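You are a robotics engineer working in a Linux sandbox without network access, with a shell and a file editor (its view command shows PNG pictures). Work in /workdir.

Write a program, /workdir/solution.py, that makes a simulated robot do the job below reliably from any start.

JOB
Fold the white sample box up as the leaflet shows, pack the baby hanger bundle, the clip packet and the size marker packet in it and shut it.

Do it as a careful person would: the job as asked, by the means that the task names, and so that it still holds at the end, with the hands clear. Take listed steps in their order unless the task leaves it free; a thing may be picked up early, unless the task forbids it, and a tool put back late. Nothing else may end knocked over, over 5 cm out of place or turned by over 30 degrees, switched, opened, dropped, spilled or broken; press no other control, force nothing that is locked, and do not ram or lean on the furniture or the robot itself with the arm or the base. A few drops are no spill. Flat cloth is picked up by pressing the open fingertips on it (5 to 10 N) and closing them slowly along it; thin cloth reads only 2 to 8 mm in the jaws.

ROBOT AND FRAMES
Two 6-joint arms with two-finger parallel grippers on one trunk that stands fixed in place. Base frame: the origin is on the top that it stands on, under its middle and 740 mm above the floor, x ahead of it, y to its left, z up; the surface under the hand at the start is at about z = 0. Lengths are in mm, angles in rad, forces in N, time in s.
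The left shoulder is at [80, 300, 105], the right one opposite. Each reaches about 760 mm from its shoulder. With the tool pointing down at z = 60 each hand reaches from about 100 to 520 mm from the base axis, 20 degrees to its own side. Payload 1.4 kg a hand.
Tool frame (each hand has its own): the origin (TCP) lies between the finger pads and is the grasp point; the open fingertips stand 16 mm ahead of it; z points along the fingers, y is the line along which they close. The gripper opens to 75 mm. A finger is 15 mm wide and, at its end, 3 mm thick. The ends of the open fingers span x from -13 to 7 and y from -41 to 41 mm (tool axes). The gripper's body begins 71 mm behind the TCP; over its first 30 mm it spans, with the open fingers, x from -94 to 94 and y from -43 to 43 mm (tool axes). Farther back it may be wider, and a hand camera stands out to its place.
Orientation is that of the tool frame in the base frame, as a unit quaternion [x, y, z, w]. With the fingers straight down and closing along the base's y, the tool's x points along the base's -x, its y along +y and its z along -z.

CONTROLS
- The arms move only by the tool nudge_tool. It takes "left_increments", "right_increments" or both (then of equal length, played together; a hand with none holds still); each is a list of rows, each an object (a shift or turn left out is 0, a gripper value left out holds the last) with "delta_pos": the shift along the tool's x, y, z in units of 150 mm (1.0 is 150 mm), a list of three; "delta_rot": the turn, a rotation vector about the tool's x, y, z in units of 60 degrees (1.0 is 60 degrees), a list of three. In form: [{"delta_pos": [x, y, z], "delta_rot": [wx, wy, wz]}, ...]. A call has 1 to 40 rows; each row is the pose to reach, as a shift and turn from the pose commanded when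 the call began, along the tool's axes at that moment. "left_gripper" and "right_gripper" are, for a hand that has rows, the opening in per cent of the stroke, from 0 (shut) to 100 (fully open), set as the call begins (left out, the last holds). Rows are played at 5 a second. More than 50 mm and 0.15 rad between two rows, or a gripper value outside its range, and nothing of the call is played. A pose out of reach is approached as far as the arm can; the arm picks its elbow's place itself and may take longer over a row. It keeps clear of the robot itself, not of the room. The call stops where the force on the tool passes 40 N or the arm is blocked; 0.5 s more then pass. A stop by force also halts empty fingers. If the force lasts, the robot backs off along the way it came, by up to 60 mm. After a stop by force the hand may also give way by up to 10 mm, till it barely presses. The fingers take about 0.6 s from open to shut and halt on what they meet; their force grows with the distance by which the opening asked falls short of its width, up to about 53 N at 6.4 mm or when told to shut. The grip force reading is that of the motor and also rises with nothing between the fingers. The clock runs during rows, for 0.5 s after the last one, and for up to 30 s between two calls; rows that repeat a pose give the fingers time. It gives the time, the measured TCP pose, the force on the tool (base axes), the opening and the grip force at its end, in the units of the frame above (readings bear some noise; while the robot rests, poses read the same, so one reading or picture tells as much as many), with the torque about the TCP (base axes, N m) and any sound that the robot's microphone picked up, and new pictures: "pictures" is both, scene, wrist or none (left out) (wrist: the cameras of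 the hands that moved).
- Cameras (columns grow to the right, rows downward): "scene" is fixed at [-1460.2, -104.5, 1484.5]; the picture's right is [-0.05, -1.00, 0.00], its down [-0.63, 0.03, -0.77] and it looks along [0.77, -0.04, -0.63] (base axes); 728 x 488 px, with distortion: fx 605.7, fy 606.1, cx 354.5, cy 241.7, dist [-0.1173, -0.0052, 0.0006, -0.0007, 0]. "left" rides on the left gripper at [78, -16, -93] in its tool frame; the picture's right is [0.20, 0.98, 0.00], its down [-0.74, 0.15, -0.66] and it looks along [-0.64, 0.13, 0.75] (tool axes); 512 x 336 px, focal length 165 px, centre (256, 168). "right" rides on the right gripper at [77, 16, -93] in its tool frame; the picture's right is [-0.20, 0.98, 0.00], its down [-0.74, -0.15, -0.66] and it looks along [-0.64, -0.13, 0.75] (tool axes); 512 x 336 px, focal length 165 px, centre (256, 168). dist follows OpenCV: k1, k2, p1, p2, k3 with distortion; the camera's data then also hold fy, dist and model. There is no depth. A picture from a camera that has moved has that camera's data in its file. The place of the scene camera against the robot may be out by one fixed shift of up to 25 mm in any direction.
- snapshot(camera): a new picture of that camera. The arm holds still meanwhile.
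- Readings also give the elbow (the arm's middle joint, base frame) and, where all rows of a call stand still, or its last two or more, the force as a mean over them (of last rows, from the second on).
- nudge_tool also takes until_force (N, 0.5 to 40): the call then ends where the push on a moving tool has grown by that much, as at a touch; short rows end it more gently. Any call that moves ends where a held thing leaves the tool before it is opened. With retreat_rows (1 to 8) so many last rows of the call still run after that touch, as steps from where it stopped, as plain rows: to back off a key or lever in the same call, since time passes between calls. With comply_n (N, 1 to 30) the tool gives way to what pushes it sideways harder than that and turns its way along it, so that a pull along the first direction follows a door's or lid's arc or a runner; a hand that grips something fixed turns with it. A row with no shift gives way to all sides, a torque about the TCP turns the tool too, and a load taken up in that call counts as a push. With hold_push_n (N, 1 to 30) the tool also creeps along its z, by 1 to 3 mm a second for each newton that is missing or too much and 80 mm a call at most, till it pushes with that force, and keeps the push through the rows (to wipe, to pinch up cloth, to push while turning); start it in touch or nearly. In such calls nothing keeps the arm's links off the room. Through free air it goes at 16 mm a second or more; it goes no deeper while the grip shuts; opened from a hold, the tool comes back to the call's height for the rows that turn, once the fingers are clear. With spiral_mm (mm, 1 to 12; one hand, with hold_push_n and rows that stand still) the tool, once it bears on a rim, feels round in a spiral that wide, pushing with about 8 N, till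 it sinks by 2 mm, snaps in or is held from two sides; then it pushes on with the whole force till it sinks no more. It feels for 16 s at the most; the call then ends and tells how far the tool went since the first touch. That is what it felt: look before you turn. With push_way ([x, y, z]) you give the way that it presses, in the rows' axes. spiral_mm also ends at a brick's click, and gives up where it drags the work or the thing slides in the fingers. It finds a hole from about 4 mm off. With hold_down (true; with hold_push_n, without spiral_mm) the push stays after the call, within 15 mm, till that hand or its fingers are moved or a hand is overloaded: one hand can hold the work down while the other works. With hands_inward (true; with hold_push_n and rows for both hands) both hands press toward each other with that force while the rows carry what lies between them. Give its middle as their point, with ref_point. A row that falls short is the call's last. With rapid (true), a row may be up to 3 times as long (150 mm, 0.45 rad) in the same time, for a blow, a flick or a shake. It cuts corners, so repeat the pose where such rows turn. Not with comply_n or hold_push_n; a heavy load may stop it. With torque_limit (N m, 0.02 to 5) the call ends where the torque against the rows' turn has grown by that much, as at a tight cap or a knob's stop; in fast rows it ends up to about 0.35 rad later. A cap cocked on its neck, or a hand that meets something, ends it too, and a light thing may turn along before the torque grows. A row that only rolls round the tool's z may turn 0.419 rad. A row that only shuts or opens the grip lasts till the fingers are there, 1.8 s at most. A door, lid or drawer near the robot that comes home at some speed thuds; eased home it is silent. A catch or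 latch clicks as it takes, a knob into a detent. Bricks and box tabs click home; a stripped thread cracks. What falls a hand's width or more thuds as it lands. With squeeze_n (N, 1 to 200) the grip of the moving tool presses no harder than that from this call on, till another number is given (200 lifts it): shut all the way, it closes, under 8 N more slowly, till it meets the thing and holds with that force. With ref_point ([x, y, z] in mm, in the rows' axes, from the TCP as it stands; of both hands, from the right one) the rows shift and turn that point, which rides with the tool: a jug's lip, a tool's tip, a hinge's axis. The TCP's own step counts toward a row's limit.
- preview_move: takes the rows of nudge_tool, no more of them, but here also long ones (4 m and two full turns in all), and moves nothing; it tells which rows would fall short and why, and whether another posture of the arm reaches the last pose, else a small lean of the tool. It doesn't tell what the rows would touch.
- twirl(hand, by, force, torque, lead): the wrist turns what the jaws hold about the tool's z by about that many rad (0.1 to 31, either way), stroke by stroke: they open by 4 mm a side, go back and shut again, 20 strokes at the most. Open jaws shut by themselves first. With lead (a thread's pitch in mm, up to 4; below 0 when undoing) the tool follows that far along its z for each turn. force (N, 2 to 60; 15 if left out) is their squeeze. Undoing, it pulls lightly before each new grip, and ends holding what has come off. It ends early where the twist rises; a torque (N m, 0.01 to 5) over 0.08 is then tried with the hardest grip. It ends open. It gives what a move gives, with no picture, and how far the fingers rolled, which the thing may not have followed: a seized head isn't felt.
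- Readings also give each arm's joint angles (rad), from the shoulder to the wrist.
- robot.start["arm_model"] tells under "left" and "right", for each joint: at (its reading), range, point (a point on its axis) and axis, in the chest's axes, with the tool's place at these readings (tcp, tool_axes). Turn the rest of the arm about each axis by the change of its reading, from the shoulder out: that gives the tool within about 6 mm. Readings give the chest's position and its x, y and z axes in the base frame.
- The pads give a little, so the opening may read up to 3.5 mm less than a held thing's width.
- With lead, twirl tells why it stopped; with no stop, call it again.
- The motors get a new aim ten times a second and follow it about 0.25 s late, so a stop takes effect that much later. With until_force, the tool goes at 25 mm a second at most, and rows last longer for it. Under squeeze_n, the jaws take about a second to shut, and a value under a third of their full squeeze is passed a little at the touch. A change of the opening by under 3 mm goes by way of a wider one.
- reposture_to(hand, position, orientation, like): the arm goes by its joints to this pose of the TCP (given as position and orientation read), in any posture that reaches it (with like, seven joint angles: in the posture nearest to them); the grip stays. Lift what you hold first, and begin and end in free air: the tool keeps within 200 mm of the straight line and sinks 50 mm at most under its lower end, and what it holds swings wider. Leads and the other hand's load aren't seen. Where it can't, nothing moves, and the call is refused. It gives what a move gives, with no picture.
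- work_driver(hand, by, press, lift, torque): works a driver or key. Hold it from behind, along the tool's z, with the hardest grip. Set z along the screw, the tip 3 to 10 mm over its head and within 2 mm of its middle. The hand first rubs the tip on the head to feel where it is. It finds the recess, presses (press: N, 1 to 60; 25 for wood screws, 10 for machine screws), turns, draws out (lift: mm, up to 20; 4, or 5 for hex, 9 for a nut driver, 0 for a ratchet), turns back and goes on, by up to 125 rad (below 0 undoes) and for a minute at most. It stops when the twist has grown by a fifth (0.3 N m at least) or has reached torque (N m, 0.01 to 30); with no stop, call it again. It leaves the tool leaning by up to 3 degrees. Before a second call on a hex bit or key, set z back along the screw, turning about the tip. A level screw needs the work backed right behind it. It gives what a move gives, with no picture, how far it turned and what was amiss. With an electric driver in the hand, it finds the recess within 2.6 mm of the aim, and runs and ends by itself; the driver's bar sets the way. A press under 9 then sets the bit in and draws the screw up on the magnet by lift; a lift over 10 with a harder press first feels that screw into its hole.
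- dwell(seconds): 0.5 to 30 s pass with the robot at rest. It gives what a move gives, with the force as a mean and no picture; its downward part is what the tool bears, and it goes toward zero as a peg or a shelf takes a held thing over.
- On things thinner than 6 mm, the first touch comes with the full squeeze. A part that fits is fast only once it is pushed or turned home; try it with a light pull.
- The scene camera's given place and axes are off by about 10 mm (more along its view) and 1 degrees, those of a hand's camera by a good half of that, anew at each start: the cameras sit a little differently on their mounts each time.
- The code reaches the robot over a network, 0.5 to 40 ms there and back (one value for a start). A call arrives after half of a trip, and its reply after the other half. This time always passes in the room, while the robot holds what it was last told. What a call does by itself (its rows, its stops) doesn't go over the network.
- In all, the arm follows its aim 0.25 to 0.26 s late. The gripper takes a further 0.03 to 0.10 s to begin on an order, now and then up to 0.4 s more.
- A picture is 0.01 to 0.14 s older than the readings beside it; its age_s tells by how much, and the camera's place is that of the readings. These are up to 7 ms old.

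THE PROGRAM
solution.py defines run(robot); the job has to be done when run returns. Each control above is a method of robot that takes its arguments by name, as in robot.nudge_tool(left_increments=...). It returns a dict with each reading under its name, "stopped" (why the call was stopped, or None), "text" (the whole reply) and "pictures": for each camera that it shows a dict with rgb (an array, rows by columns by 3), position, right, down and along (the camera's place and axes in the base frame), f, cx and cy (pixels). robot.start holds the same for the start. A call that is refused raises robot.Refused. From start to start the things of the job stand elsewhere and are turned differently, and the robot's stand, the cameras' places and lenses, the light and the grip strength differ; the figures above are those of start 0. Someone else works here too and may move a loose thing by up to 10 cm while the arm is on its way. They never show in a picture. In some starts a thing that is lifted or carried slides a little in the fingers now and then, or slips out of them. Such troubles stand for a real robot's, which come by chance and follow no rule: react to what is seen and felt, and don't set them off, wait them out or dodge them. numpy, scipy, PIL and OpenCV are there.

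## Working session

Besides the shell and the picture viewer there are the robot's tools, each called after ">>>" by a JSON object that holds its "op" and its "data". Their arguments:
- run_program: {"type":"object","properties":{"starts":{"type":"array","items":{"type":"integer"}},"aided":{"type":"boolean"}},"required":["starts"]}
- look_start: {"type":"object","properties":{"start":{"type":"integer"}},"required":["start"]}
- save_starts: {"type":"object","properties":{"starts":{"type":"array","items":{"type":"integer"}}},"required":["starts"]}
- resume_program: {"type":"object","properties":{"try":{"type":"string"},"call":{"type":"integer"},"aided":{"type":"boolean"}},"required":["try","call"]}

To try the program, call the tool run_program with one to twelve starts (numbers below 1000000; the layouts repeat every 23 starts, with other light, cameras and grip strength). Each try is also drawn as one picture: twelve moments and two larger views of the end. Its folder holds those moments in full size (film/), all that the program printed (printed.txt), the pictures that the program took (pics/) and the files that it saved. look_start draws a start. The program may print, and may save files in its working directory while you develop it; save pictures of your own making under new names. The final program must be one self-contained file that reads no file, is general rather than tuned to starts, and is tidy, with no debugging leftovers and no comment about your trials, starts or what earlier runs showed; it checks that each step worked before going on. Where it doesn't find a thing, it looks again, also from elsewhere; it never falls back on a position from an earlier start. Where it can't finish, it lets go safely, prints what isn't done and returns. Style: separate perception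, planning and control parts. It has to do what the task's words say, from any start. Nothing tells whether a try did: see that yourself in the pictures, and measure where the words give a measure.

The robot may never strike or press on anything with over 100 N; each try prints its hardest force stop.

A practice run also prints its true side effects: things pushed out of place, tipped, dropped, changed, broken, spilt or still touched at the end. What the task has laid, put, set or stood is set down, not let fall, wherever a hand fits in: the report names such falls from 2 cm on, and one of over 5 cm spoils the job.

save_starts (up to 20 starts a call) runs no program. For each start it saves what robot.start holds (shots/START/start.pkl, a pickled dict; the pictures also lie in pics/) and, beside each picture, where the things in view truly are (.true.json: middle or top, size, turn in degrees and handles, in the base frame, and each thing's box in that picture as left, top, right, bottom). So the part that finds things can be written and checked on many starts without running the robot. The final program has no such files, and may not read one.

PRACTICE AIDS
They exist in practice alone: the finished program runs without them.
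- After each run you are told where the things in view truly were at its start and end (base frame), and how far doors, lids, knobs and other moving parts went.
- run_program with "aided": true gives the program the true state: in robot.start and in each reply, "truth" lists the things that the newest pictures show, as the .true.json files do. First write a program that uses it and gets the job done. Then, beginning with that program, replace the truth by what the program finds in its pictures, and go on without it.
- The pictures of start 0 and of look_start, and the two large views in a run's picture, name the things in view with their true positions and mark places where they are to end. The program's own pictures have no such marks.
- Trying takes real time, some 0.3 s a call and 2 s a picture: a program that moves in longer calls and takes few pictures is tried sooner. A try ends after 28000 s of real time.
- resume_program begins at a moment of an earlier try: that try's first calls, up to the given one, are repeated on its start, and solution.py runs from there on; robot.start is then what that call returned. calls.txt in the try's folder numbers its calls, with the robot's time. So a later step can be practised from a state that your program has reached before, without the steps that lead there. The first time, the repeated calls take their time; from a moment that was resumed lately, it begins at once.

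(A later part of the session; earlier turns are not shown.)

View /workdir/v/a.png

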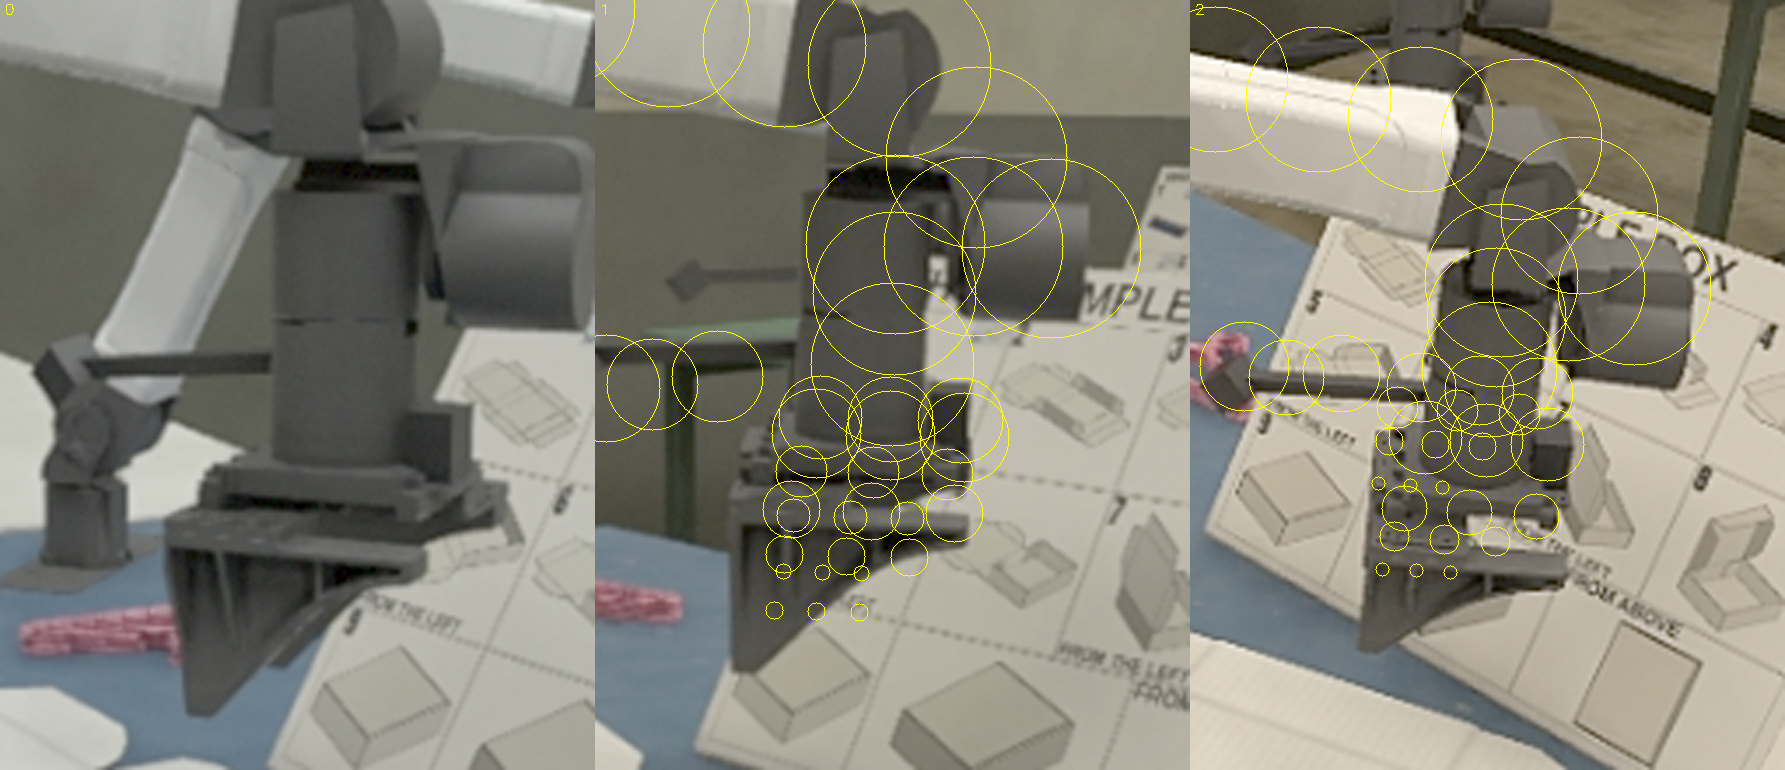

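```bash
cd /workdir && ls -la . src exp && cat mk.sh
```

```text
.:
total 124
drwxr-xr-x 10 agent agent  4096 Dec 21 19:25 .
drwxr-xr-x 22 root  root   4096 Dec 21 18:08 ..
drwxr-xr-x  2 agent agent  4096 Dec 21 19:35 __pycache__
-rw-r--r--  1 agent agent   619 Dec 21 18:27 a1.py
-rw-r--r--  1 agent agent  4113 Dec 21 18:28 a2.py
-rw-r--r--  1 agent agent  3172 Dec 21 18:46 a3.py
-rw-r--r--  1 agent agent  1214 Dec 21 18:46 a4.py
-rw-r--r--  1 agent agent   594 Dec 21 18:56 a5.py
-rw-r--r--  1 agent agent   746 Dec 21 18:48 a6.py
drwxr-xr-x  2 agent agent  4096 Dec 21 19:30 exp
-rwxr-xr-x  1 agent agent    88 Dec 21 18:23 mk.sh
-rw-r--r--  1 agent agent   812 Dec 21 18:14 mont.py
drwxr-xr-x  2 agent agent  4096 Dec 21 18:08 pics
-rw-r--r--  1 agent agent   451 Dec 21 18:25 pv.py
drwxr-xr-x 20 agent agent  4096 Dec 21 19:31 runs
drwxr-xr-x 42 agent agent  4096 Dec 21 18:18 shots
-rw-r--r--  1 agent agent 29454 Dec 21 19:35 solution.py
drwxr-xr-x  2 agent agent  4096 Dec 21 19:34 src
drwxr-xr-x  3 agent agent  4096 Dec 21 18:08 start0
-rw-r--r--  1 agent agent  1120 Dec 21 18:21 topv.py
-rw-r--r--  1 agent agent   291 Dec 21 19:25 tr.py
drwxr-xr-x  2 agent agent  4096 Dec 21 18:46 v

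exp:
total 60
drwxr-xr-x  2 agent agent 4096 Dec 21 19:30 .
drwxr-xr-x 10 agent agent 4096 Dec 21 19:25 ..
-rw-r--r--  1 agent agent 6863 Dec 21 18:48 core.py
-rw-r--r--  1 agent agent 2288 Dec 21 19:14 dbg.py
-rw-r--r--  1 agent agent 1179 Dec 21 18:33 e1.py
-rw-r--r--  1 agent agent  773 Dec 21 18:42 e2.py
-rw-r--r--  1 agent agent  956 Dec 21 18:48 e3.py
-rw-r--r--  1 agent agent 1370 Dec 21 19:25 fake.py
-rw-r--r--  1 agent agent 4206 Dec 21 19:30 lib.py
-rw-r--r--  1 agent agent 2703 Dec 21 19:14 x1.py
-rw-r--r--  1 agent agent 2470 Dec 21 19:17 x2.py
-rw-r--r--  1 agent agent  563 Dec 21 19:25 x3.py
-rw-r--r--  1 agent agent  687 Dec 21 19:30 x4.py

src:
total 36
drwxr-xr-x  2 agent agent 4096 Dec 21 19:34 .
drwxr-xr-x 10 agent agent 4096 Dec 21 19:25 ..
-rw-r--r--  1 agent agent 9180 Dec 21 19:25 a_geometry.py
-rw-r--r--  1 agent agent 7819 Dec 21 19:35 c_planning.py
-rw-r--r--  1 agent agent 5274 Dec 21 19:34 d_control.py
#!/bin/bash
cat "$@" > /workdir/solution.py; python3 -m py_compile /workdir/solution.py
```

```bash
cd /workdir && cat src/a_geometry.py src/c_planning.py
```

```text
"""Fold the white sample box, pack three things in it and shut it.

Parts: geometry (poses, arm and box models), perception, planning, control and the job.
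Lengths are in mm. Angles are in degrees, except for joint angles, which are in radians.
"""
import itertools

import cv2
import numpy as np
from scipy import ndimage
from scipy.optimize import least_squares
from scipy.spatial import ConvexHull
from scipy.spatial.transform import Rotation

# ======================================================================================
# Geometry: poses
# ======================================================================================

X, Y, Z = np.eye(3)


class Failure(Exception):
    """A step could not be done."""


def sind(angle):
    return np.sin(np.radians(angle))


def cosd(angle):
    return np.cos(np.radians(angle))


def wrap(angle):
    return (angle + 180.0) % 360.0 - 180.0


def unit(v):
    return np.asarray(v, float) / np.linalg.norm(v, axis=-1, keepdims=True)


def pose(rotation=np.eye(3), position=(0, 0, 0)):
    T = np.eye(4)
    T[:3, :3], T[:3, 3] = rotation, position
    return T


def shift(x=0.0, y=0.0, z=0.0):
    return pose(position=(x, y, z))


def turn(axis, angle, at=(0, 0, 0)):
    """The turn by an angle about an axis through a point."""
    R = cv2.Rodrigues(unit(axis) * np.radians(angle))[0]
    return pose(R, np.asarray(at, float) - R @ at)


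def flat_pose(x, y, yaw):
    return shift(x, y) @ turn(Z, yaw)


def yaw_of(T):
    return np.degrees(np.arctan2(T[1, 0], T[0, 0]))


def inverse(T):
    return pose(T[:3, :3].T, -T[:3, :3].T @ T[:3, 3])


def apply(T, points):
    return np.asarray(points, float) @ T[:3, :3].T + T[:3, 3]


def rotation_vector(R):
    return Rotation.from_matrix(R).as_rotvec()


def between(A, B, share):
    step = cv2.Rodrigues(rotation_vector(A[:3, :3].T @ B[:3, :3]) * share)[0]
    return pose(A[:3, :3] @ step, A[:3, 3] * (1 - share) + B[:3, 3] * share)


def gap(A, B):
    """Distance and angle between two poses."""
    cosine = (np.trace(A[:3, :3].T @ B[:3, :3]) - 1) / 2
    return np.linalg.norm(A[:3, 3] - B[:3, 3]), np.degrees(np.arccos(np.clip(cosine, -1, 1)))


# ======================================================================================
# Geometry: the arms
# ======================================================================================

HANDS = ('left', 'right')
ARM_BASE = {'left': np.array([60.0, 300.0, 105.0]), 'right': np.array([60.0, -300.0, 105.0])}
LINKS = np.array([[0, 0, 0], [20, 0, 0], [0, 0, 264], [-60, 0, 245], [0, 0, 74.3], [0, 0, 0]])
JOINT_AXES = np.array([Z, Y, Y, Y, -X, Z])
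WRIST_TO_TCP = np.array([45.0, 0.0, 165.6])
JOINT_LOW = np.array([-2.58, -1.535, 0.45, -1.535, -1.535, -2.059])
JOINT_HIGH = np.array([2.58, 2.059, 3.054, 1.535, 1.535, 2.059])
STROKE = 75.0
FINGERTIP = np.array([-6.0, 0.0, 16.0])
DOWN = pose(np.diag([-1.0, 1.0, -1.0]))


def chain(hand, q):
    """The points and axes of the joints and the pose of the tool, for one or many postures."""
    q = np.asarray(q)
    R, p = np.broadcast_to(np.eye(3), q.shape[:-1] + (3, 3)), ARM_BASE[hand]
    points, axes = [], []
    for k, (link, axis) in enumerate(zip(LINKS, JOINT_AXES)):
        p = p + R @ link
        points.append(p)
        axes.append(R @ axis)
        cross, angle = np.cross(np.eye(3), axis), q[..., k, None, None]
        R = R @ (np.eye(3) + np.sin(angle) * cross + (1 - np.cos(angle)) * (cross @ cross))
    tool = np.zeros(q.shape[:-1] + (4, 4))
    tool[..., :3, :3], tool[..., :3, 3], tool[..., 3, 3] = R, p + R @ WRIST_TO_TCP, 1.0
    return np.stack(points, -2), np.stack(axes, -2), tool


def tool_pose(hand, q):
    return chain(hand, q)[2]


def joints_for(hand, poses):
    """Joint angles for a tool pose or an array of them; NaN where it is out of reach."""
    poses = np.asarray(poses)
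    x_axis, z_axis = poses[..., :3, 0], poses[..., :3, 2]
    wrist = poses[..., :3, 3] - poses[..., :3, :3] @ WRIST_TO_TCP - ARM_BASE[hand]
    swing = np.arctan2(wrist[..., 1], wrist[..., 0])
    c, s = np.cos(swing), np.sin(swing)
    sideways = np.arcsin(np.clip(c * z_axis[..., 1] - s * z_axis[..., 0], -1, 1))
    pitch = np.arctan2(c * z_axis[..., 0] + s * z_axis[..., 1], z_axis[..., 2])
    pitch = (pitch + np.pi / 4) % (2 * np.pi) - np.pi / 4
    unrolled = np.stack([c * np.cos(pitch), s * np.cos(pitch), -np.sin(pitch)], -1)
    roll = np.arctan2((x_axis * np.cross(z_axis, unrolled)).sum(-1), (x_axis * unrolled).sum(-1))
    upper, fore, last = LINKS[2, 2], np.linalg.norm(LINKS[3]), LINKS[4, 2]
    out = np.hypot(wrist[..., 0], wrist[..., 1]) - LINKS[1, 0] - last * np.sin(pitch)
    up = wrist[..., 2] - last * np.cos(pitch)
    cosine = (out ** 2 + up ** 2 - upper ** 2 - fore ** 2) / (2 * upper * fore)
    bend = np.where(np.abs(cosine) <= 1, np.arccos(np.clip(cosine, -1, 1)), np.nan)
    shoulder = np.arctan2(out, up) - np.arctan2(fore * np.sin(bend), upper + fore * np.cos(bend))
    elbow = bend + np.arctan2(-LINKS[3, 0], LINKS[3, 2])
    return np.stack([swing, shoulder, elbow, pitch - shoulder - elbow, sideways, roll], -1)


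def joint_margin(q):
    """Degrees left to the nearest joint limit."""
    return np.nan_to_num(np.degrees(np.minimum(q - JOINT_LOW, JOINT_HIGH - q).min(-1)), nan=-90.0)


def joint_torques(hand, q, force, point):
    """The torques (N m) with which the joints exert a force at a point."""
    points, axes, _ = chain(hand, q)
    return (np.cross((point - points) / 1000.0, force) * axes).sum(1)


# ======================================================================================
# Geometry: the box
# ======================================================================================
# Box frame: origin under the middle of the floor, x to its right, y toward the lid.
# Crease frame of a panel: x along its crease, y into the panel, z out of its inner face.

CARD = 3.0


class Panel:
    """A panel of the blank, given by its crease and its outline as the blank lies flat."""

    def __init__(self, parent, crease, outward, outline):
        outward = np.array([*outward, 0.0])
        self.parent = parent
        self.flat = pose(np.stack([np.cross(outward, Z), outward, Z], 1), (*crease, CARD / 2))
        corners = np.c_[np.array(outline, float), np.full(len(outline), CARD / 2)]
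        self.outline = apply(inverse(self.flat), corners)
        self.length = self.outline[:, 1].max()


def symmetric(right_half):
    return right_half + [(-x, y) for x, y in reversed(right_half)]


def make_panels():
    panels = {
        'floor': Panel(None, (0, 0), (0, 1), symmetric([(111.5, -91.5), (111.5, 91.5)])),
        'front wall': Panel('floor', (0, -91.5), (0, -1), symmetric([(111.8, -91.5), (111.8, -149.7)])),
        'wall top': Panel('front wall', (0, -149.7), (0, -1), symmetric([(109.2, -149.7), (109.2, -156.5)])),
        'inner wall': Panel('wall top', (0, -156.5), (0, -1), symmetric([(109.2, -156.5), (106.3, -212.8)])),
        'back wall': Panel('floor', (0, 91.5), (0, 1), symmetric([(111.5, 91.5), (111.5, 149.6)])),
        'lid': Panel('back wall', (0, 149.6), (0, 1), symmetric([(107.3, 149.6), (107.3, 323.0)])),
        'tuck': Panel('lid', (0, 323.0), (0, 1), symmetric([(102.5, 323.0), (90.8, 373.1)])),
    }
    side = [(111.5, -88.2), (169.9, -88.2), (169.9, 88.2), (111.5, 88.2)]
    ear = [(114.3, 88.2), (168.0, 88.2), (168.0, 128.3), (158.0, 148.4), (114.3, 148.4)]
    wing = [(107.1, 155.9), (121.2, 159.5), (135.8, 173.5), (157.4, 211.2), (157.4, 297.1), (107.1, 317.0)]
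    for name, s in (('left', -1), ('right', 1)):
        panels[f'{name} side'] = Panel('floor', (s * 111.5, 0), (s, 0), [(s * x, y) for x, y in side])
        panels[f'{name} lid wing'] = Panel('lid', (s * 107.1, 254.0), (s, 0), [(s * x, y) for x, y in wing])
        for end, e in (('front', -1), ('back', 1)):
            panels[f'{name} {end} ear'] = Panel(f'{name} side', (s * 141.0, e * 88.2), (0, e),
                                                [(s * x, e * y) for x, y in ear])
    return panels


PANELS = make_panels()
CREASES = [name for name in PANELS if name != 'floor']
STEPS = {name: inverse(PANELS[p.parent].flat) @ p.flat for name, p in PANELS.items() if p.parent}


class Box:
    """Where the box lies and how far each crease is folded."""

    def __init__(self, place, angles=None):
        self.place = place
        self.angles = {name: 0.0 for name in CREASES} | dict(angles or {})

    def folded(self, angles):
        return Box(self.place, self.angles | angles)

    def moved(self, place):
        return Box(place, self.angles)

    def crease(self, name):
        """The crease frame that a panel would have if it were not folded."""
        return self.panel(PANELS[name].parent) @ STEPS[name]

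    def panel(self, name, angle=None):
        if name == 'floor':
            return self.place @ PANELS[name].flat
        return self.crease(name) @ turn(X, self.angles[name] if angle is None else angle)

    def panels(self):
        frames = {'floor': self.panel('floor')}
        for name in CREASES:
            frames[name] = frames[PANELS[name].parent] @ STEPS[name] @ turn(X, self.angles[name])
        return frames


# ======================================================================================
# Planning: clearance and free paths
# ======================================================================================

LEAFLET_SIZE = (420.0, 193.0, 265.0)
LEAFLET_LEAN = 21.0
# Spheres (x, y, z, radius) round the gripper and round one finger, in tool axes.
BODY_SPHERES = np.array([(x, y, -88, 19) for x in (-76, -45, -14) for y in (-25, 25)]
                        + [(-45, 0, -115, 35), (-45, 0, -145, 35), (30, 0, -108, 20), (58, 0, -104, 20)], float)
CAMERA_SPHERE = {'left': (80, -16, -100, 24), 'right': (80, 16, -100, 24)}
FINGER_SPHERES = np.array([(2, 3, -15, 4), (-16, 3, -15, 4), (-34, 3, -15, 4), (-2, 8, -40, 8), (-28, 8, -40, 8),
                           (-54, 8, -40, 8), (-5, 12, -60, 12), (-38, 12, -60, 12), (-72, 12, -60, 12)], float)
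POLE_SPHERES = np.array([(0, 0, 10, 55), (0, 0, 60, 40)] + [(-0.3 * z, 0, z, 32) for z in range(100, 600, 40)], float)
BASE_RADIUS = 42.0


def arm_spheres(hand, q, opening):
    """Centres and radii of spheres that cover an arm from its shoulder to near its fingertips."""
    points, axes, tool = chain(hand, q)
    fingers = FINGER_SPHERES + (0, opening / 2, 0, 0)
    on_tool = np.vstack([fingers, fingers * (1, -1, 1, 1), BODY_SPHERES, CAMERA_SPHERE[hand]])
    centres = [on_tool[:, :3] @ np.swapaxes(tool[..., :3, :3], -1, -2) + tool[..., None, :3, 3]]
    radii = [on_tool[:, 3]]
    shoulder, elbow, pitch, wrist = (points[..., k, None, :] for k in range(1, 5))
    forearm = elbow + 0.057 * (pitch - elbow) - 0.231 * np.cross(axes[..., 2, None, :], pitch - elbow)
    motor = wrist + 66 * axes[..., 4, None, :]
    for start, end, shares, radius in ((wrist, motor, (0, 0.5, 1), 38), (motor, pitch, (0.5, 1), 38),
                                       (pitch, forearm, (0.2, 0.4, 0.6, 0.8, 1), 34),
                                       (elbow, shoulder, (0, 0.2, 0.4, 0.6, 0.8), 38)):
        shares = np.array(shares, float)[:, None]
        centres.append(start * (1 - shares) + end * shares)
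        radii.append(np.full(len(shares), radius))
    return np.concatenate(centres, -2), np.concatenate(radii)


def base_spheres(hand):
    return np.array([(*ARM_BASE[hand][:2], z, BASE_RADIUS) for z in (20, 60, 110)])


def block_distance(points, frame, low, high):
    local = (points - frame[:3, 3]) @ frame[:3, :3]
    outside = np.maximum(low - local, local - high)
    return np.linalg.norm(np.maximum(outside, 0), axis=-1) + np.minimum(outside.max(-1), 0)


def sphere_distance(points, spheres):
    return (np.linalg.norm(points[..., None, :] - spheres[:, :3], axis=-1) - spheres[:, 3]).min(-1)


def leaflet_distance(points, leaflet):
    local = (points - leaflet[:3, 3]) @ leaflet[:3, :3]
    width, depth, height = LEAFLET_SIZE
    face = -(local[..., 1] + depth / 2) * cosd(LEAFLET_LEAN) + local[..., 2] * sind(LEAFLET_LEAN)
    outside = np.stack([np.abs(local[..., 0]) - width / 2, np.maximum(face, local[..., 1] - depth / 2),
                        local[..., 2] - height], -1)
    return np.linalg.norm(np.maximum(outside, 0), axis=-1) + np.minimum(outside.max(-1), 0)


def box_distance(points, box, ignore=()):
    nearest = np.full(points.shape[:-1], 1e3)
    for name, frame in box.panels().items():
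        if name not in ignore:
            outline = PANELS[name].outline
            nearest = np.minimum(nearest, block_distance(points, frame, outline.min(0) - Z * CARD / 2,
                                                         outline.max(0) + Z * CARD / 2))
    return nearest


class World:
    """What is known of the things on the table."""

    def __init__(self):
        self.box = None
        self.leaflet = None
        self.items = {}

    def clearance(self, hand, q, opening, box=None, ignore=(), other=None):
        """The least distance of an arm to all else, for one or many postures."""
        centres, radii = arm_spheres(hand, np.nan_to_num(q), opening)
        fixed = np.vstack([POLE_SPHERES, base_spheres(other_hand(hand))] + ([] if other is None else [other]))
        distance = np.minimum(centres[..., 2], sphere_distance(centres, fixed))
        if self.leaflet is not None:
            distance = np.minimum(distance, leaflet_distance(centres, self.leaflet))
        if box is not None:
            distance = np.minimum(distance, box_distance(centres, box, ignore))
        own = np.concatenate([centres[..., -4:, :], np.broadcast_to(base_spheres(hand)[:, :3], q.shape[:-1] + (3, 3))], -2)
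        to_own = np.linalg.norm(centres[..., :-12, None, :] - own[..., None, :, :], axis=-1)
        to_own = (to_own - np.r_[radii[-4:], [BASE_RADIUS] * 3]).min(-1) - radii[:-12]
        return np.minimum((distance - radii).min(-1), to_own.min(-1))

    def tip_clearance(self, hand, q, opening, box):
        tool = tool_pose(hand, q)
        tips = np.array([FINGERTIP + (0, side * (opening / 2 + 1.5), 0) for side in (-1, 1)] + [FINGERTIP])
        tips = tips @ np.swapaxes(tool[..., :3, :3], -1, -2) + tool[..., None, :3, 3]
        distance = tips[..., 2] if box is None else np.minimum(tips[..., 2], box_distance(tips, box))
        if self.leaflet is not None:
            distance = np.minimum(distance, leaflet_distance(tips, self.leaflet))
        return distance.min(-1)


def other_hand(hand):
    return HANDS[hand == 'left']


def joint_line(hand, postures, shift_a_row=36.0, turn_a_row=7.0):
    """Rows along straight lines in joint space."""
    rows = []
    for a, b in zip(postures, postures[1:]):
        tools = tool_pose(hand, np.linspace(a, b, 7))
        steps = np.array([gap(A, B) for A, B in zip(tools, tools[1:])]).max(0) * 6
        count = int(max(steps[0] / shift_a_row, steps[1] / turn_a_row, np.degrees(np.abs(b - a).max()) / 9)) + 1
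        rows += list(np.linspace(a, b, count + 1)[1:])
    return np.array(rows)


def free_path(world, hand, start, goal, opening, other, extra=None):
    """Rows of a joint path that keeps clear of everything; extra gives further clearances."""
    def room(q):
        values = np.minimum(world.clearance(hand, q, opening, world.box, other=other),
                            world.tip_clearance(hand, q, opening, world.box) - 5)
        return values if extra is None else np.minimum(values, extra(q))

    def leg_ok(a, b):
        count = int(np.degrees(np.abs(b - a)) @ (0.8, 0.8, 0.6, 0.4, 0.3, 0.2)) // 2 + 3
        q = np.linspace(a, b, count)
        values = room(q)
        travelled = np.linspace(0, 1, count) * count
        needed = np.minimum(np.minimum(values[0] - 2 + travelled, values[-1] - 2 + travelled[::-1]), 18)
        return (values >= needed).all()

    def length(*postures):
        return sum(np.abs(b - a) @ (1, 1, 1, 0.6, 0.5, 0.3) for a, b in zip(postures, postures[1:]))

    if leg_ok(start, goal):
        return joint_line(hand, [start, goal])
    random = np.random.default_rng(0)
    spread = np.array([0.25, 0.35, 0.35, 0.4, 0.4, 0.4])
    shares = random.choice([0, 0.5, 1], (400, 1))
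    vias = start * (1 - shares) + goal * shares + (0, -0.2, -0.1, 0, 0, 0) + spread * random.normal(size=(400, 6))
    vias = np.clip(vias, JOINT_LOW + 0.08, JOINT_HIGH - 0.08)
    vias = sorted(vias[room(vias) > 20], key=lambda via: length(start, via, goal))
    from_start, to_goal = [], []
    for via in vias[:150]:
        first, second = leg_ok(start, via), leg_ok(via, goal)
        if first and second:
            return joint_line(hand, [start, via, goal])
        from_start += [via] * int(first)
        to_goal += [via] * int(second)
    for a, b in sorted(itertools.product(from_start[:25], to_goal[:25]), key=lambda ab: length(start, *ab, goal))[:150]:
        if leg_ok(a, b):
            return joint_line(hand, [start, a, b, goal])
    raise Failure(f'no free path for the {hand} arm')
```

```bash
cd /workdir && cat src/d_control.py exp/dbg.py exp/lib.py exp/x4.py
```

```text
# ======================================================================================
# Control
# ======================================================================================

FRICTION_BAND = np.radians([0.35, 0.9, 0.95, 0.85, 0.75, 0.75])
JOINT_STIFFNESS = np.array([80.0, 80.0, 80.0, 10.0, 10.0, 10.0])
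ROW_SHIFT, ROW_TURN, ROWS_A_SECOND, ROWS_A_CALL = 45.0, 8.0, 5, 40


class Arm:
    """One arm, commanded in true poses: joint offsets, friction and give are made up for."""

    def __init__(self, hand):
        self.hand = hand
        self.offsets = np.zeros(6)
        self.lead = np.zeros(6)
        self.give = np.zeros(6)
        self.read = self.goal = self.command = None
        self.opening = self.force = None

    def update(self, reply):
        hand = self.hand
        read = pose(Rotation.from_quat(reply[hand + '_orientation']).as_matrix(), reply[hand + '_position'])
        self.read = joints_for(hand, read)
        self.opening = reply[hand + '_grip_width']
        self.force = np.array(reply[hand + '_ft_force'])
        if self.command is None:
            self.restart()

    def restart(self):
        """Take the present pose as the commanded one."""
        self.goal, self.command = self.read.copy(), tool_pose(self.hand, self.read)
        self.lead, self.give = np.zeros(6), np.zeros(6)

    @property
    def joints(self):
        return self.read + self.offsets

    @property
    def tool(self):
        return tool_pose(self.hand, self.joints)

    @property
    def aim(self):
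        return tool_pose(self.hand, self.goal + self.offsets)

    def line(self, poses, speed=120.0, spin=35.0):
        """Joint angles, one set a row, along straight lines through the poses."""
        rows, last = [], self.aim
        for T in poses:
            distance, angle = gap(last, T)
            count = max(1, int(np.ceil(ROWS_A_SECOND * max(distance / speed, angle / spin) - 1e-6)))
            rows += [between(last, T, (k + 1) / count) for k in range(count)]
            last = T
        path = joints_for(self.hand, rows)
        if np.isnan(path).any():
            raise Failure(f'the {self.hand} hand cannot reach where it is needed')
        return list(path)

    def commands(self, path, push):
        """Commanded poses for a joint path; push is the force (and its tool point) at its end."""
        rows, give = [], self.give
        for k, q in enumerate(path):
            wanted = np.zeros(6)
            if push is not None:
                point = apply(tool_pose(self.hand, q), push[1])
                wanted = joint_torques(self.hand, q, push[0], point) / JOINT_STIFFNESS
            share = min(1.0, (k + 1) / min(3, len(path)))
            self.give = wanted * share + give * (1 - share)
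            self.lead = np.clip(self.lead + 3 * (q - self.offsets - self.goal), -FRICTION_BAND, FRICTION_BAND)
            self.goal = q - self.offsets
            T = tool_pose(self.hand, np.clip(self.goal + self.lead + self.give, JOINT_LOW, JOINT_HIGH))
            last = rows[-1] if rows else self.command
            distance, angle = gap(last, T)
            count = int(max(distance / ROW_SHIFT, angle / ROW_TURN)) + 1
            rows += [between(last, T, (i + 1) / count) for i in range(count)]
        return rows


class Rig:
    """Both arms and the cameras."""

    def __init__(self, robot):
        self.robot = robot
        self.arms = {hand: Arm(hand) for hand in HANDS}
        self.take(robot.start if 'left_position' in robot.start else robot.dwell(seconds=0.5))

    def take(self, reply):
        self.reply = reply
        for arm in self.arms.values():
            arm.update(reply)
        return reply

    def play(self, hand, path, opening=None, push=None, hold=0, pictures=None, **options):
        """Run one arm along a joint path. Gives the reason if it was stopped."""
        arm = self.arms[hand]
        rows = arm.commands(path, push)
        rows += rows[-1:] * hold
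        if opening is not None:
            options[hand + '_gripper'] = float(np.clip(100 * opening / STROKE, 0, 100))
        for first in range(0, len(rows), ROWS_A_CALL):
            part = rows[first:first + ROWS_A_CALL]
            steps = [inverse(arm.command) @ T for T in part]
            options[hand + '_increments'] = [
                {'delta_pos': (T[:3, 3] / 150).tolist(),
                 'delta_rot': (np.degrees(rotation_vector(T[:3, :3])) / 60).tolist()} for T in steps]
            if pictures and first + ROWS_A_CALL >= len(rows):
                options['pictures'] = pictures
            reply = self.take(self.robot.nudge_tool(**options))
            stopped = reply['stopped'] or next((reply[key] for key in reply if 'out of reach' in key), None)
            if stopped:
                arm.restart()
                return stopped
            arm.command = part[-1]
        return None

    def move(self, hand, poses, speed=120.0, spin=35.0, **options):
        poses = [poses] if isinstance(poses, np.ndarray) else poses
        return self.play(hand, self.arms[hand].line(poses, speed, spin), **options)

    def grip(self, hand, opening, hold=2, **options):
        arm = self.arms[hand]
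        return self.play(hand, [arm.goal + arm.offsets], opening, hold=hold, **options)

import pickle
np.set_printoptions(suppress=True,precision=1,linewidth=200)
DQ={12:{'right':[-0.2,-1.4,2.2,-2.6,-0.9,2.9],'left':[0]*6}}
def I(v): return '['+' '.join(str(int(round(x))) for x in v)+']'
class Dbg(Rig):
    th={};log=[];n=0
    def take(s,r):
        if r.get('truth'): s.th={t['name'].replace('white sample box','').strip() or 'box':t for t in r['truth']}|({} if 0 else {k:v for k,v in s.th.items() if k not in [t['name'].replace('white sample box','').strip() or 'box' for t in r['truth']]})
        s.n+=1
        for l in r.get('text','').split('\n'):
            if 'sound' in l or 'heard' in l or 'click' in l: print('  SOUND',l[:150])
        if r.get('stopped'): print('  STOP',r['stopped'][:120])
        for k in r:
            if 'out of reach' in k: print('  SHORT',r[k][:120])
        return Rig.take(s,r)
    def calib(s,k=12):
        for h in HANDS: s.arms[h].offsets=np.radians(DQ[k][h])
    def snap(s,cam):
        r=s.robot.snapshot(camera=cam);s.n+=1
        if r.get('truth'): s.th=s.th|{t['name'].replace('white sample box','').strip() or 'box':t for t in r['truth']}
        return r['pictures'][cam]
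    def box(s,**kw):
        b=s.th['box'];return Box(flat_pose(*b['centre'][:2],b['yaw']),{n:t['now'] for n,t in s.th.items() if 'now' in t}|kw)
    def tell(s,tag,h='right',F=None):
        a=s.arms[h];T=a.tool;b=s.th['box'];Bi=inverse(s.box().place if F is None else F);R=Bi[:3,:3]
        ang=' '.join(''.join(w[0] for w in n.split())+f"={t['now']:.0f}" for n,t in s.th.items() if 'now' in t and abs(t['now']-s.__dict__.setdefault('shown',{}).get(n,0))>1.0)
        s.shown.update({n:t['now'] for n,t in s.th.items() if 'now' in t and abs(t['now']-s.shown.get(n,0))>1.0})
        bs=f"{I(b['centre'])}{b['yaw']:.0f}"+(f" t{b['tilt']}" if b['tilt'] else '')
        print(f"{s.n} {tag} tip{I(apply(Bi@T,FINGERTIP))} e{I(R@(T[:3,3]-a.aim[:3,3]))}{gap(T,a.aim)[1]:.0f}d F{I(R@a.force)} M{I(100*R@s.reply[h+'_moment'])} g{a.opening:.0f} {bs if bs!=s.__dict__.get('bs') else ''} {ang}");s.bs=bs
        s.log.append(dict(tag=tag,h=h,q=a.joints,qc=joints_for(h,a.command)+a.offsets,goal=a.goal+a.offsets,F=a.force,M=s.reply[h+'_moment'],th=s.th,g=a.opening));pickle.dump(s.log,open('log.pkl','wb'))
    def wait(s,t): s.take(s.robot.dwell(seconds=t))
class Style:
    def __init__(s,along,lean,flip): s.along,s.lean,s.flip=along,lean,flip
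    def __repr__(s): return f'(s{s.along} l{s.lean} f{s.flip})'
    def tool(s,frame,y,z,tilt=0,opening=0):
        """inner fingertip's pad at (y,z) of a crease frame, tool tilted inward"""
        return frame@shift(s.along,y,z)@turn(X,tilt)@shift(y=opening/2)@turn(Y,s.lean)@turn(Z,180*s.flip)@DOWN@shift(*-FINGERTIP)
    def inner(s,opening): return FINGERTIP+(0,(1 if s.flip else -1)*opening/2,0)
    def holding(s,crease,angle,r,lead=0): return s.tool(crease@turn(X,angle-90),-1.5,r,lead,3)
class Job(Dbg):
    def setup(s,k=12):
        s.calib(k);s.snap('scene');s.w=World();s.see()
        if 'leaflet' in s.th: L=s.th['leaflet'];s.w.leaflet=flat_pose(*L['centre'][:2],L['yaw'])
    def see(s): s.w.box=s.box();return s.w.box
    def other(s,h):
        o=s.arms[other_hand(h)];c,r=arm_spheres(o.hand,o.joints,o.opening);return np.c_[c,r]
    def rate(s,h,keys,other=True):
        q=joints_for(h,[k[0] for k in keys]);m=joint_margin(q).min()
        if m<0: return m-50,m,-99
        c=min(s.w.clearance(h,qq,k[1],k[2],k[3] if len(k)>3 else (),s.other(h) if other else None) for qq,k in zip(q,keys))
        return min(m,10,c*.7),m,c
    def choose(s,h,styles,keys,other=True,pen=lambda st:abs(st.lean)*.08+abs(st.along)*.01):
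        R=[(s.rate(h,keys(st),other),st) for st in styles];r,st=max(R,key=lambda a:a[0][0]-pen(a[1]))
        print('  choose',h,st,'margin %.0f clear %.0f'%r[1:]);return st
    def travel(s,h,T,opening=None,**kw):
        a=s.arms[h];q=joints_for(h,T) if T.ndim==2 else T
        s.play(h,list(free_path(s.w,h,a.goal+a.offsets,q,max(a.opening,opening or 0),s.other(h))),opening,**kw)
    def lift_flap(s,h,name,st,C,L):
        A=s.arms[h];tip=st.inner;P=(-Z*22,tip(L));ok=False
        s.travel(h,shift(z=30)@st.tool(C,-9,1.5,-3,75),75,squeeze_n=200)
        s.move(h,st.tool(C,-9,1.5,-3,75),speed=50)
        for k in range(4):
            t0=-3 if k==0 else 1
            s.grip(h,75,push=(-Z*22,tip(75)),hold=0)
            s.move(h,st.tool(C,0,1.5,t0,L if k==0 else L*.8),opening=0,push=P,squeeze_n=20,hold=6);s.tell('pinch',h);w=A.opening+2
            if w<20: return True
            top=58 if k==0 else 45
            for t in np.linspace(t0,top,4)[1:]:
                s.move(h,st.tool(C,0,1.5,t,w),spin=22,push=P);s.tell('roll',h);w=A.opening+2
                if w<15 and k: return True
            s.grip(h,75,squeeze_n=200,hold=2)
            s.move(h,[st.tool(C,-8,5,top-10,75),st.tool(C,-8,5,20,75),st.tool(C,-8,5,1,75),st.tool(C,-8,1.5,1,75)],spin=30);s.tell('unroll',h)
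        return False
    def pin(s,h,points,force=20):
        b=s.w.box;base=ARM_BASE[h]
        def T(o):
            p=apply(b.place,(*o[0],3));a=np.degrees(np.arctan2(p[1]-base[1],p[0]-base[0]))
            return shift(*p)@turn(Z,a)@turn(Y,-o[1])@turn(Z,o[2])@DOWN@shift(*-FINGERTIP)
        o=s.choose(h,list(itertools.product(points,(0,15,30,45),(0,))),lambda o:[(T(o),0,b),(shift(z=30)@T(o),0,b)],pen=lambda o:o[1]*.05+points.index(o[0])*.3)
        s.travel(h,shift(z=30)@T(o),0,squeeze_n=200);s.move(h,T(o),speed=50);s.grip(h,0,push=(-Z*force,FINGERTIP),hold=1);s.tell('pin',h)
    def fold_flap(s,h,name,over,alongs=(-40,0,40),r=24):
        b=s.see();C=b.crease(name);L=PANELS[name].length;ig=[name]
        keys=lambda st:[(shift(z=30)@st.tool(C,-9,1.5,-3,75),75,b,ig),(st.tool(C,-9,1.5,-3,75),75,b,ig),(st.tool(C,0,1.5,58,L),L,b,ig),(st.holding(C,90,r),3,b.folded({name:90}),ig),(st.holding(C,over,r,4),3,b.folded({name:over}),ig),(st.holding(C,90,L+25),20,b,ig)]
        st=s.choose(h,[Style(a,l,f) for a in alongs for l in (-30,-15,0,15,30) for f in (0,1)],keys)
        if not s.lift_flap(h,name,st,C,L): raise Failure('lift')
        s.move(h,st.holding(C,90,0),push=(-Z*5,FINGERTIP));s.move(h,st.holding(C,90,r),speed=50,opening=9,squeeze_n=200);s.grip(h,0,hold=3);s.tell('regrip',h)
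        s.move(h,[st.holding(C,t,r,4*(t-90)/(over-90)) for t in np.linspace(90,over,5)[1:]],spin=25,hold=4);s.tell('over',h)
        rest=.69*over-14
        s.move(h,[st.holding(C,t,r) for t in np.linspace(over,rest,4)[1:]],spin=30);s.grip(h,20);s.tell('open',h)
        return st,C,rest
def run(robot):
    g=Job(robot);g.setup();h='right';A=g.arms[h];b=g.see()
    g.pin('left',[(40,200),(40,260)],30)
    c=b.place[:3,1];st=Style(0,0,1)
    for nm,y,z in (('card',-60,1.5),('table',85,-1.5)):
        T=st.tool(b.crease('left side'),y,z);g.travel(h,shift(z=25)@T,0)
        for f in (0,12):
            T1=shift(z=8*(f==0))@T;g.move(h,T1,push=(-Z*f,FINGERTIP))
            for s in (1,-1): g.move(h,shift(*(c*35*s))@T1,speed=40,push=(-Z*f,FINGERTIP));g.tell(f'{nm} {f} {s}')
        g.move(h,shift(z=40)@T)
    g.move('left',shift(z=60)@g.arms['left'].aim)
    st,C,rest=g.fold_flap(h,'left side',138)
    g.move(h,st.holding(C,rest,85));g.tell('out')
    g.snap('scene')
```

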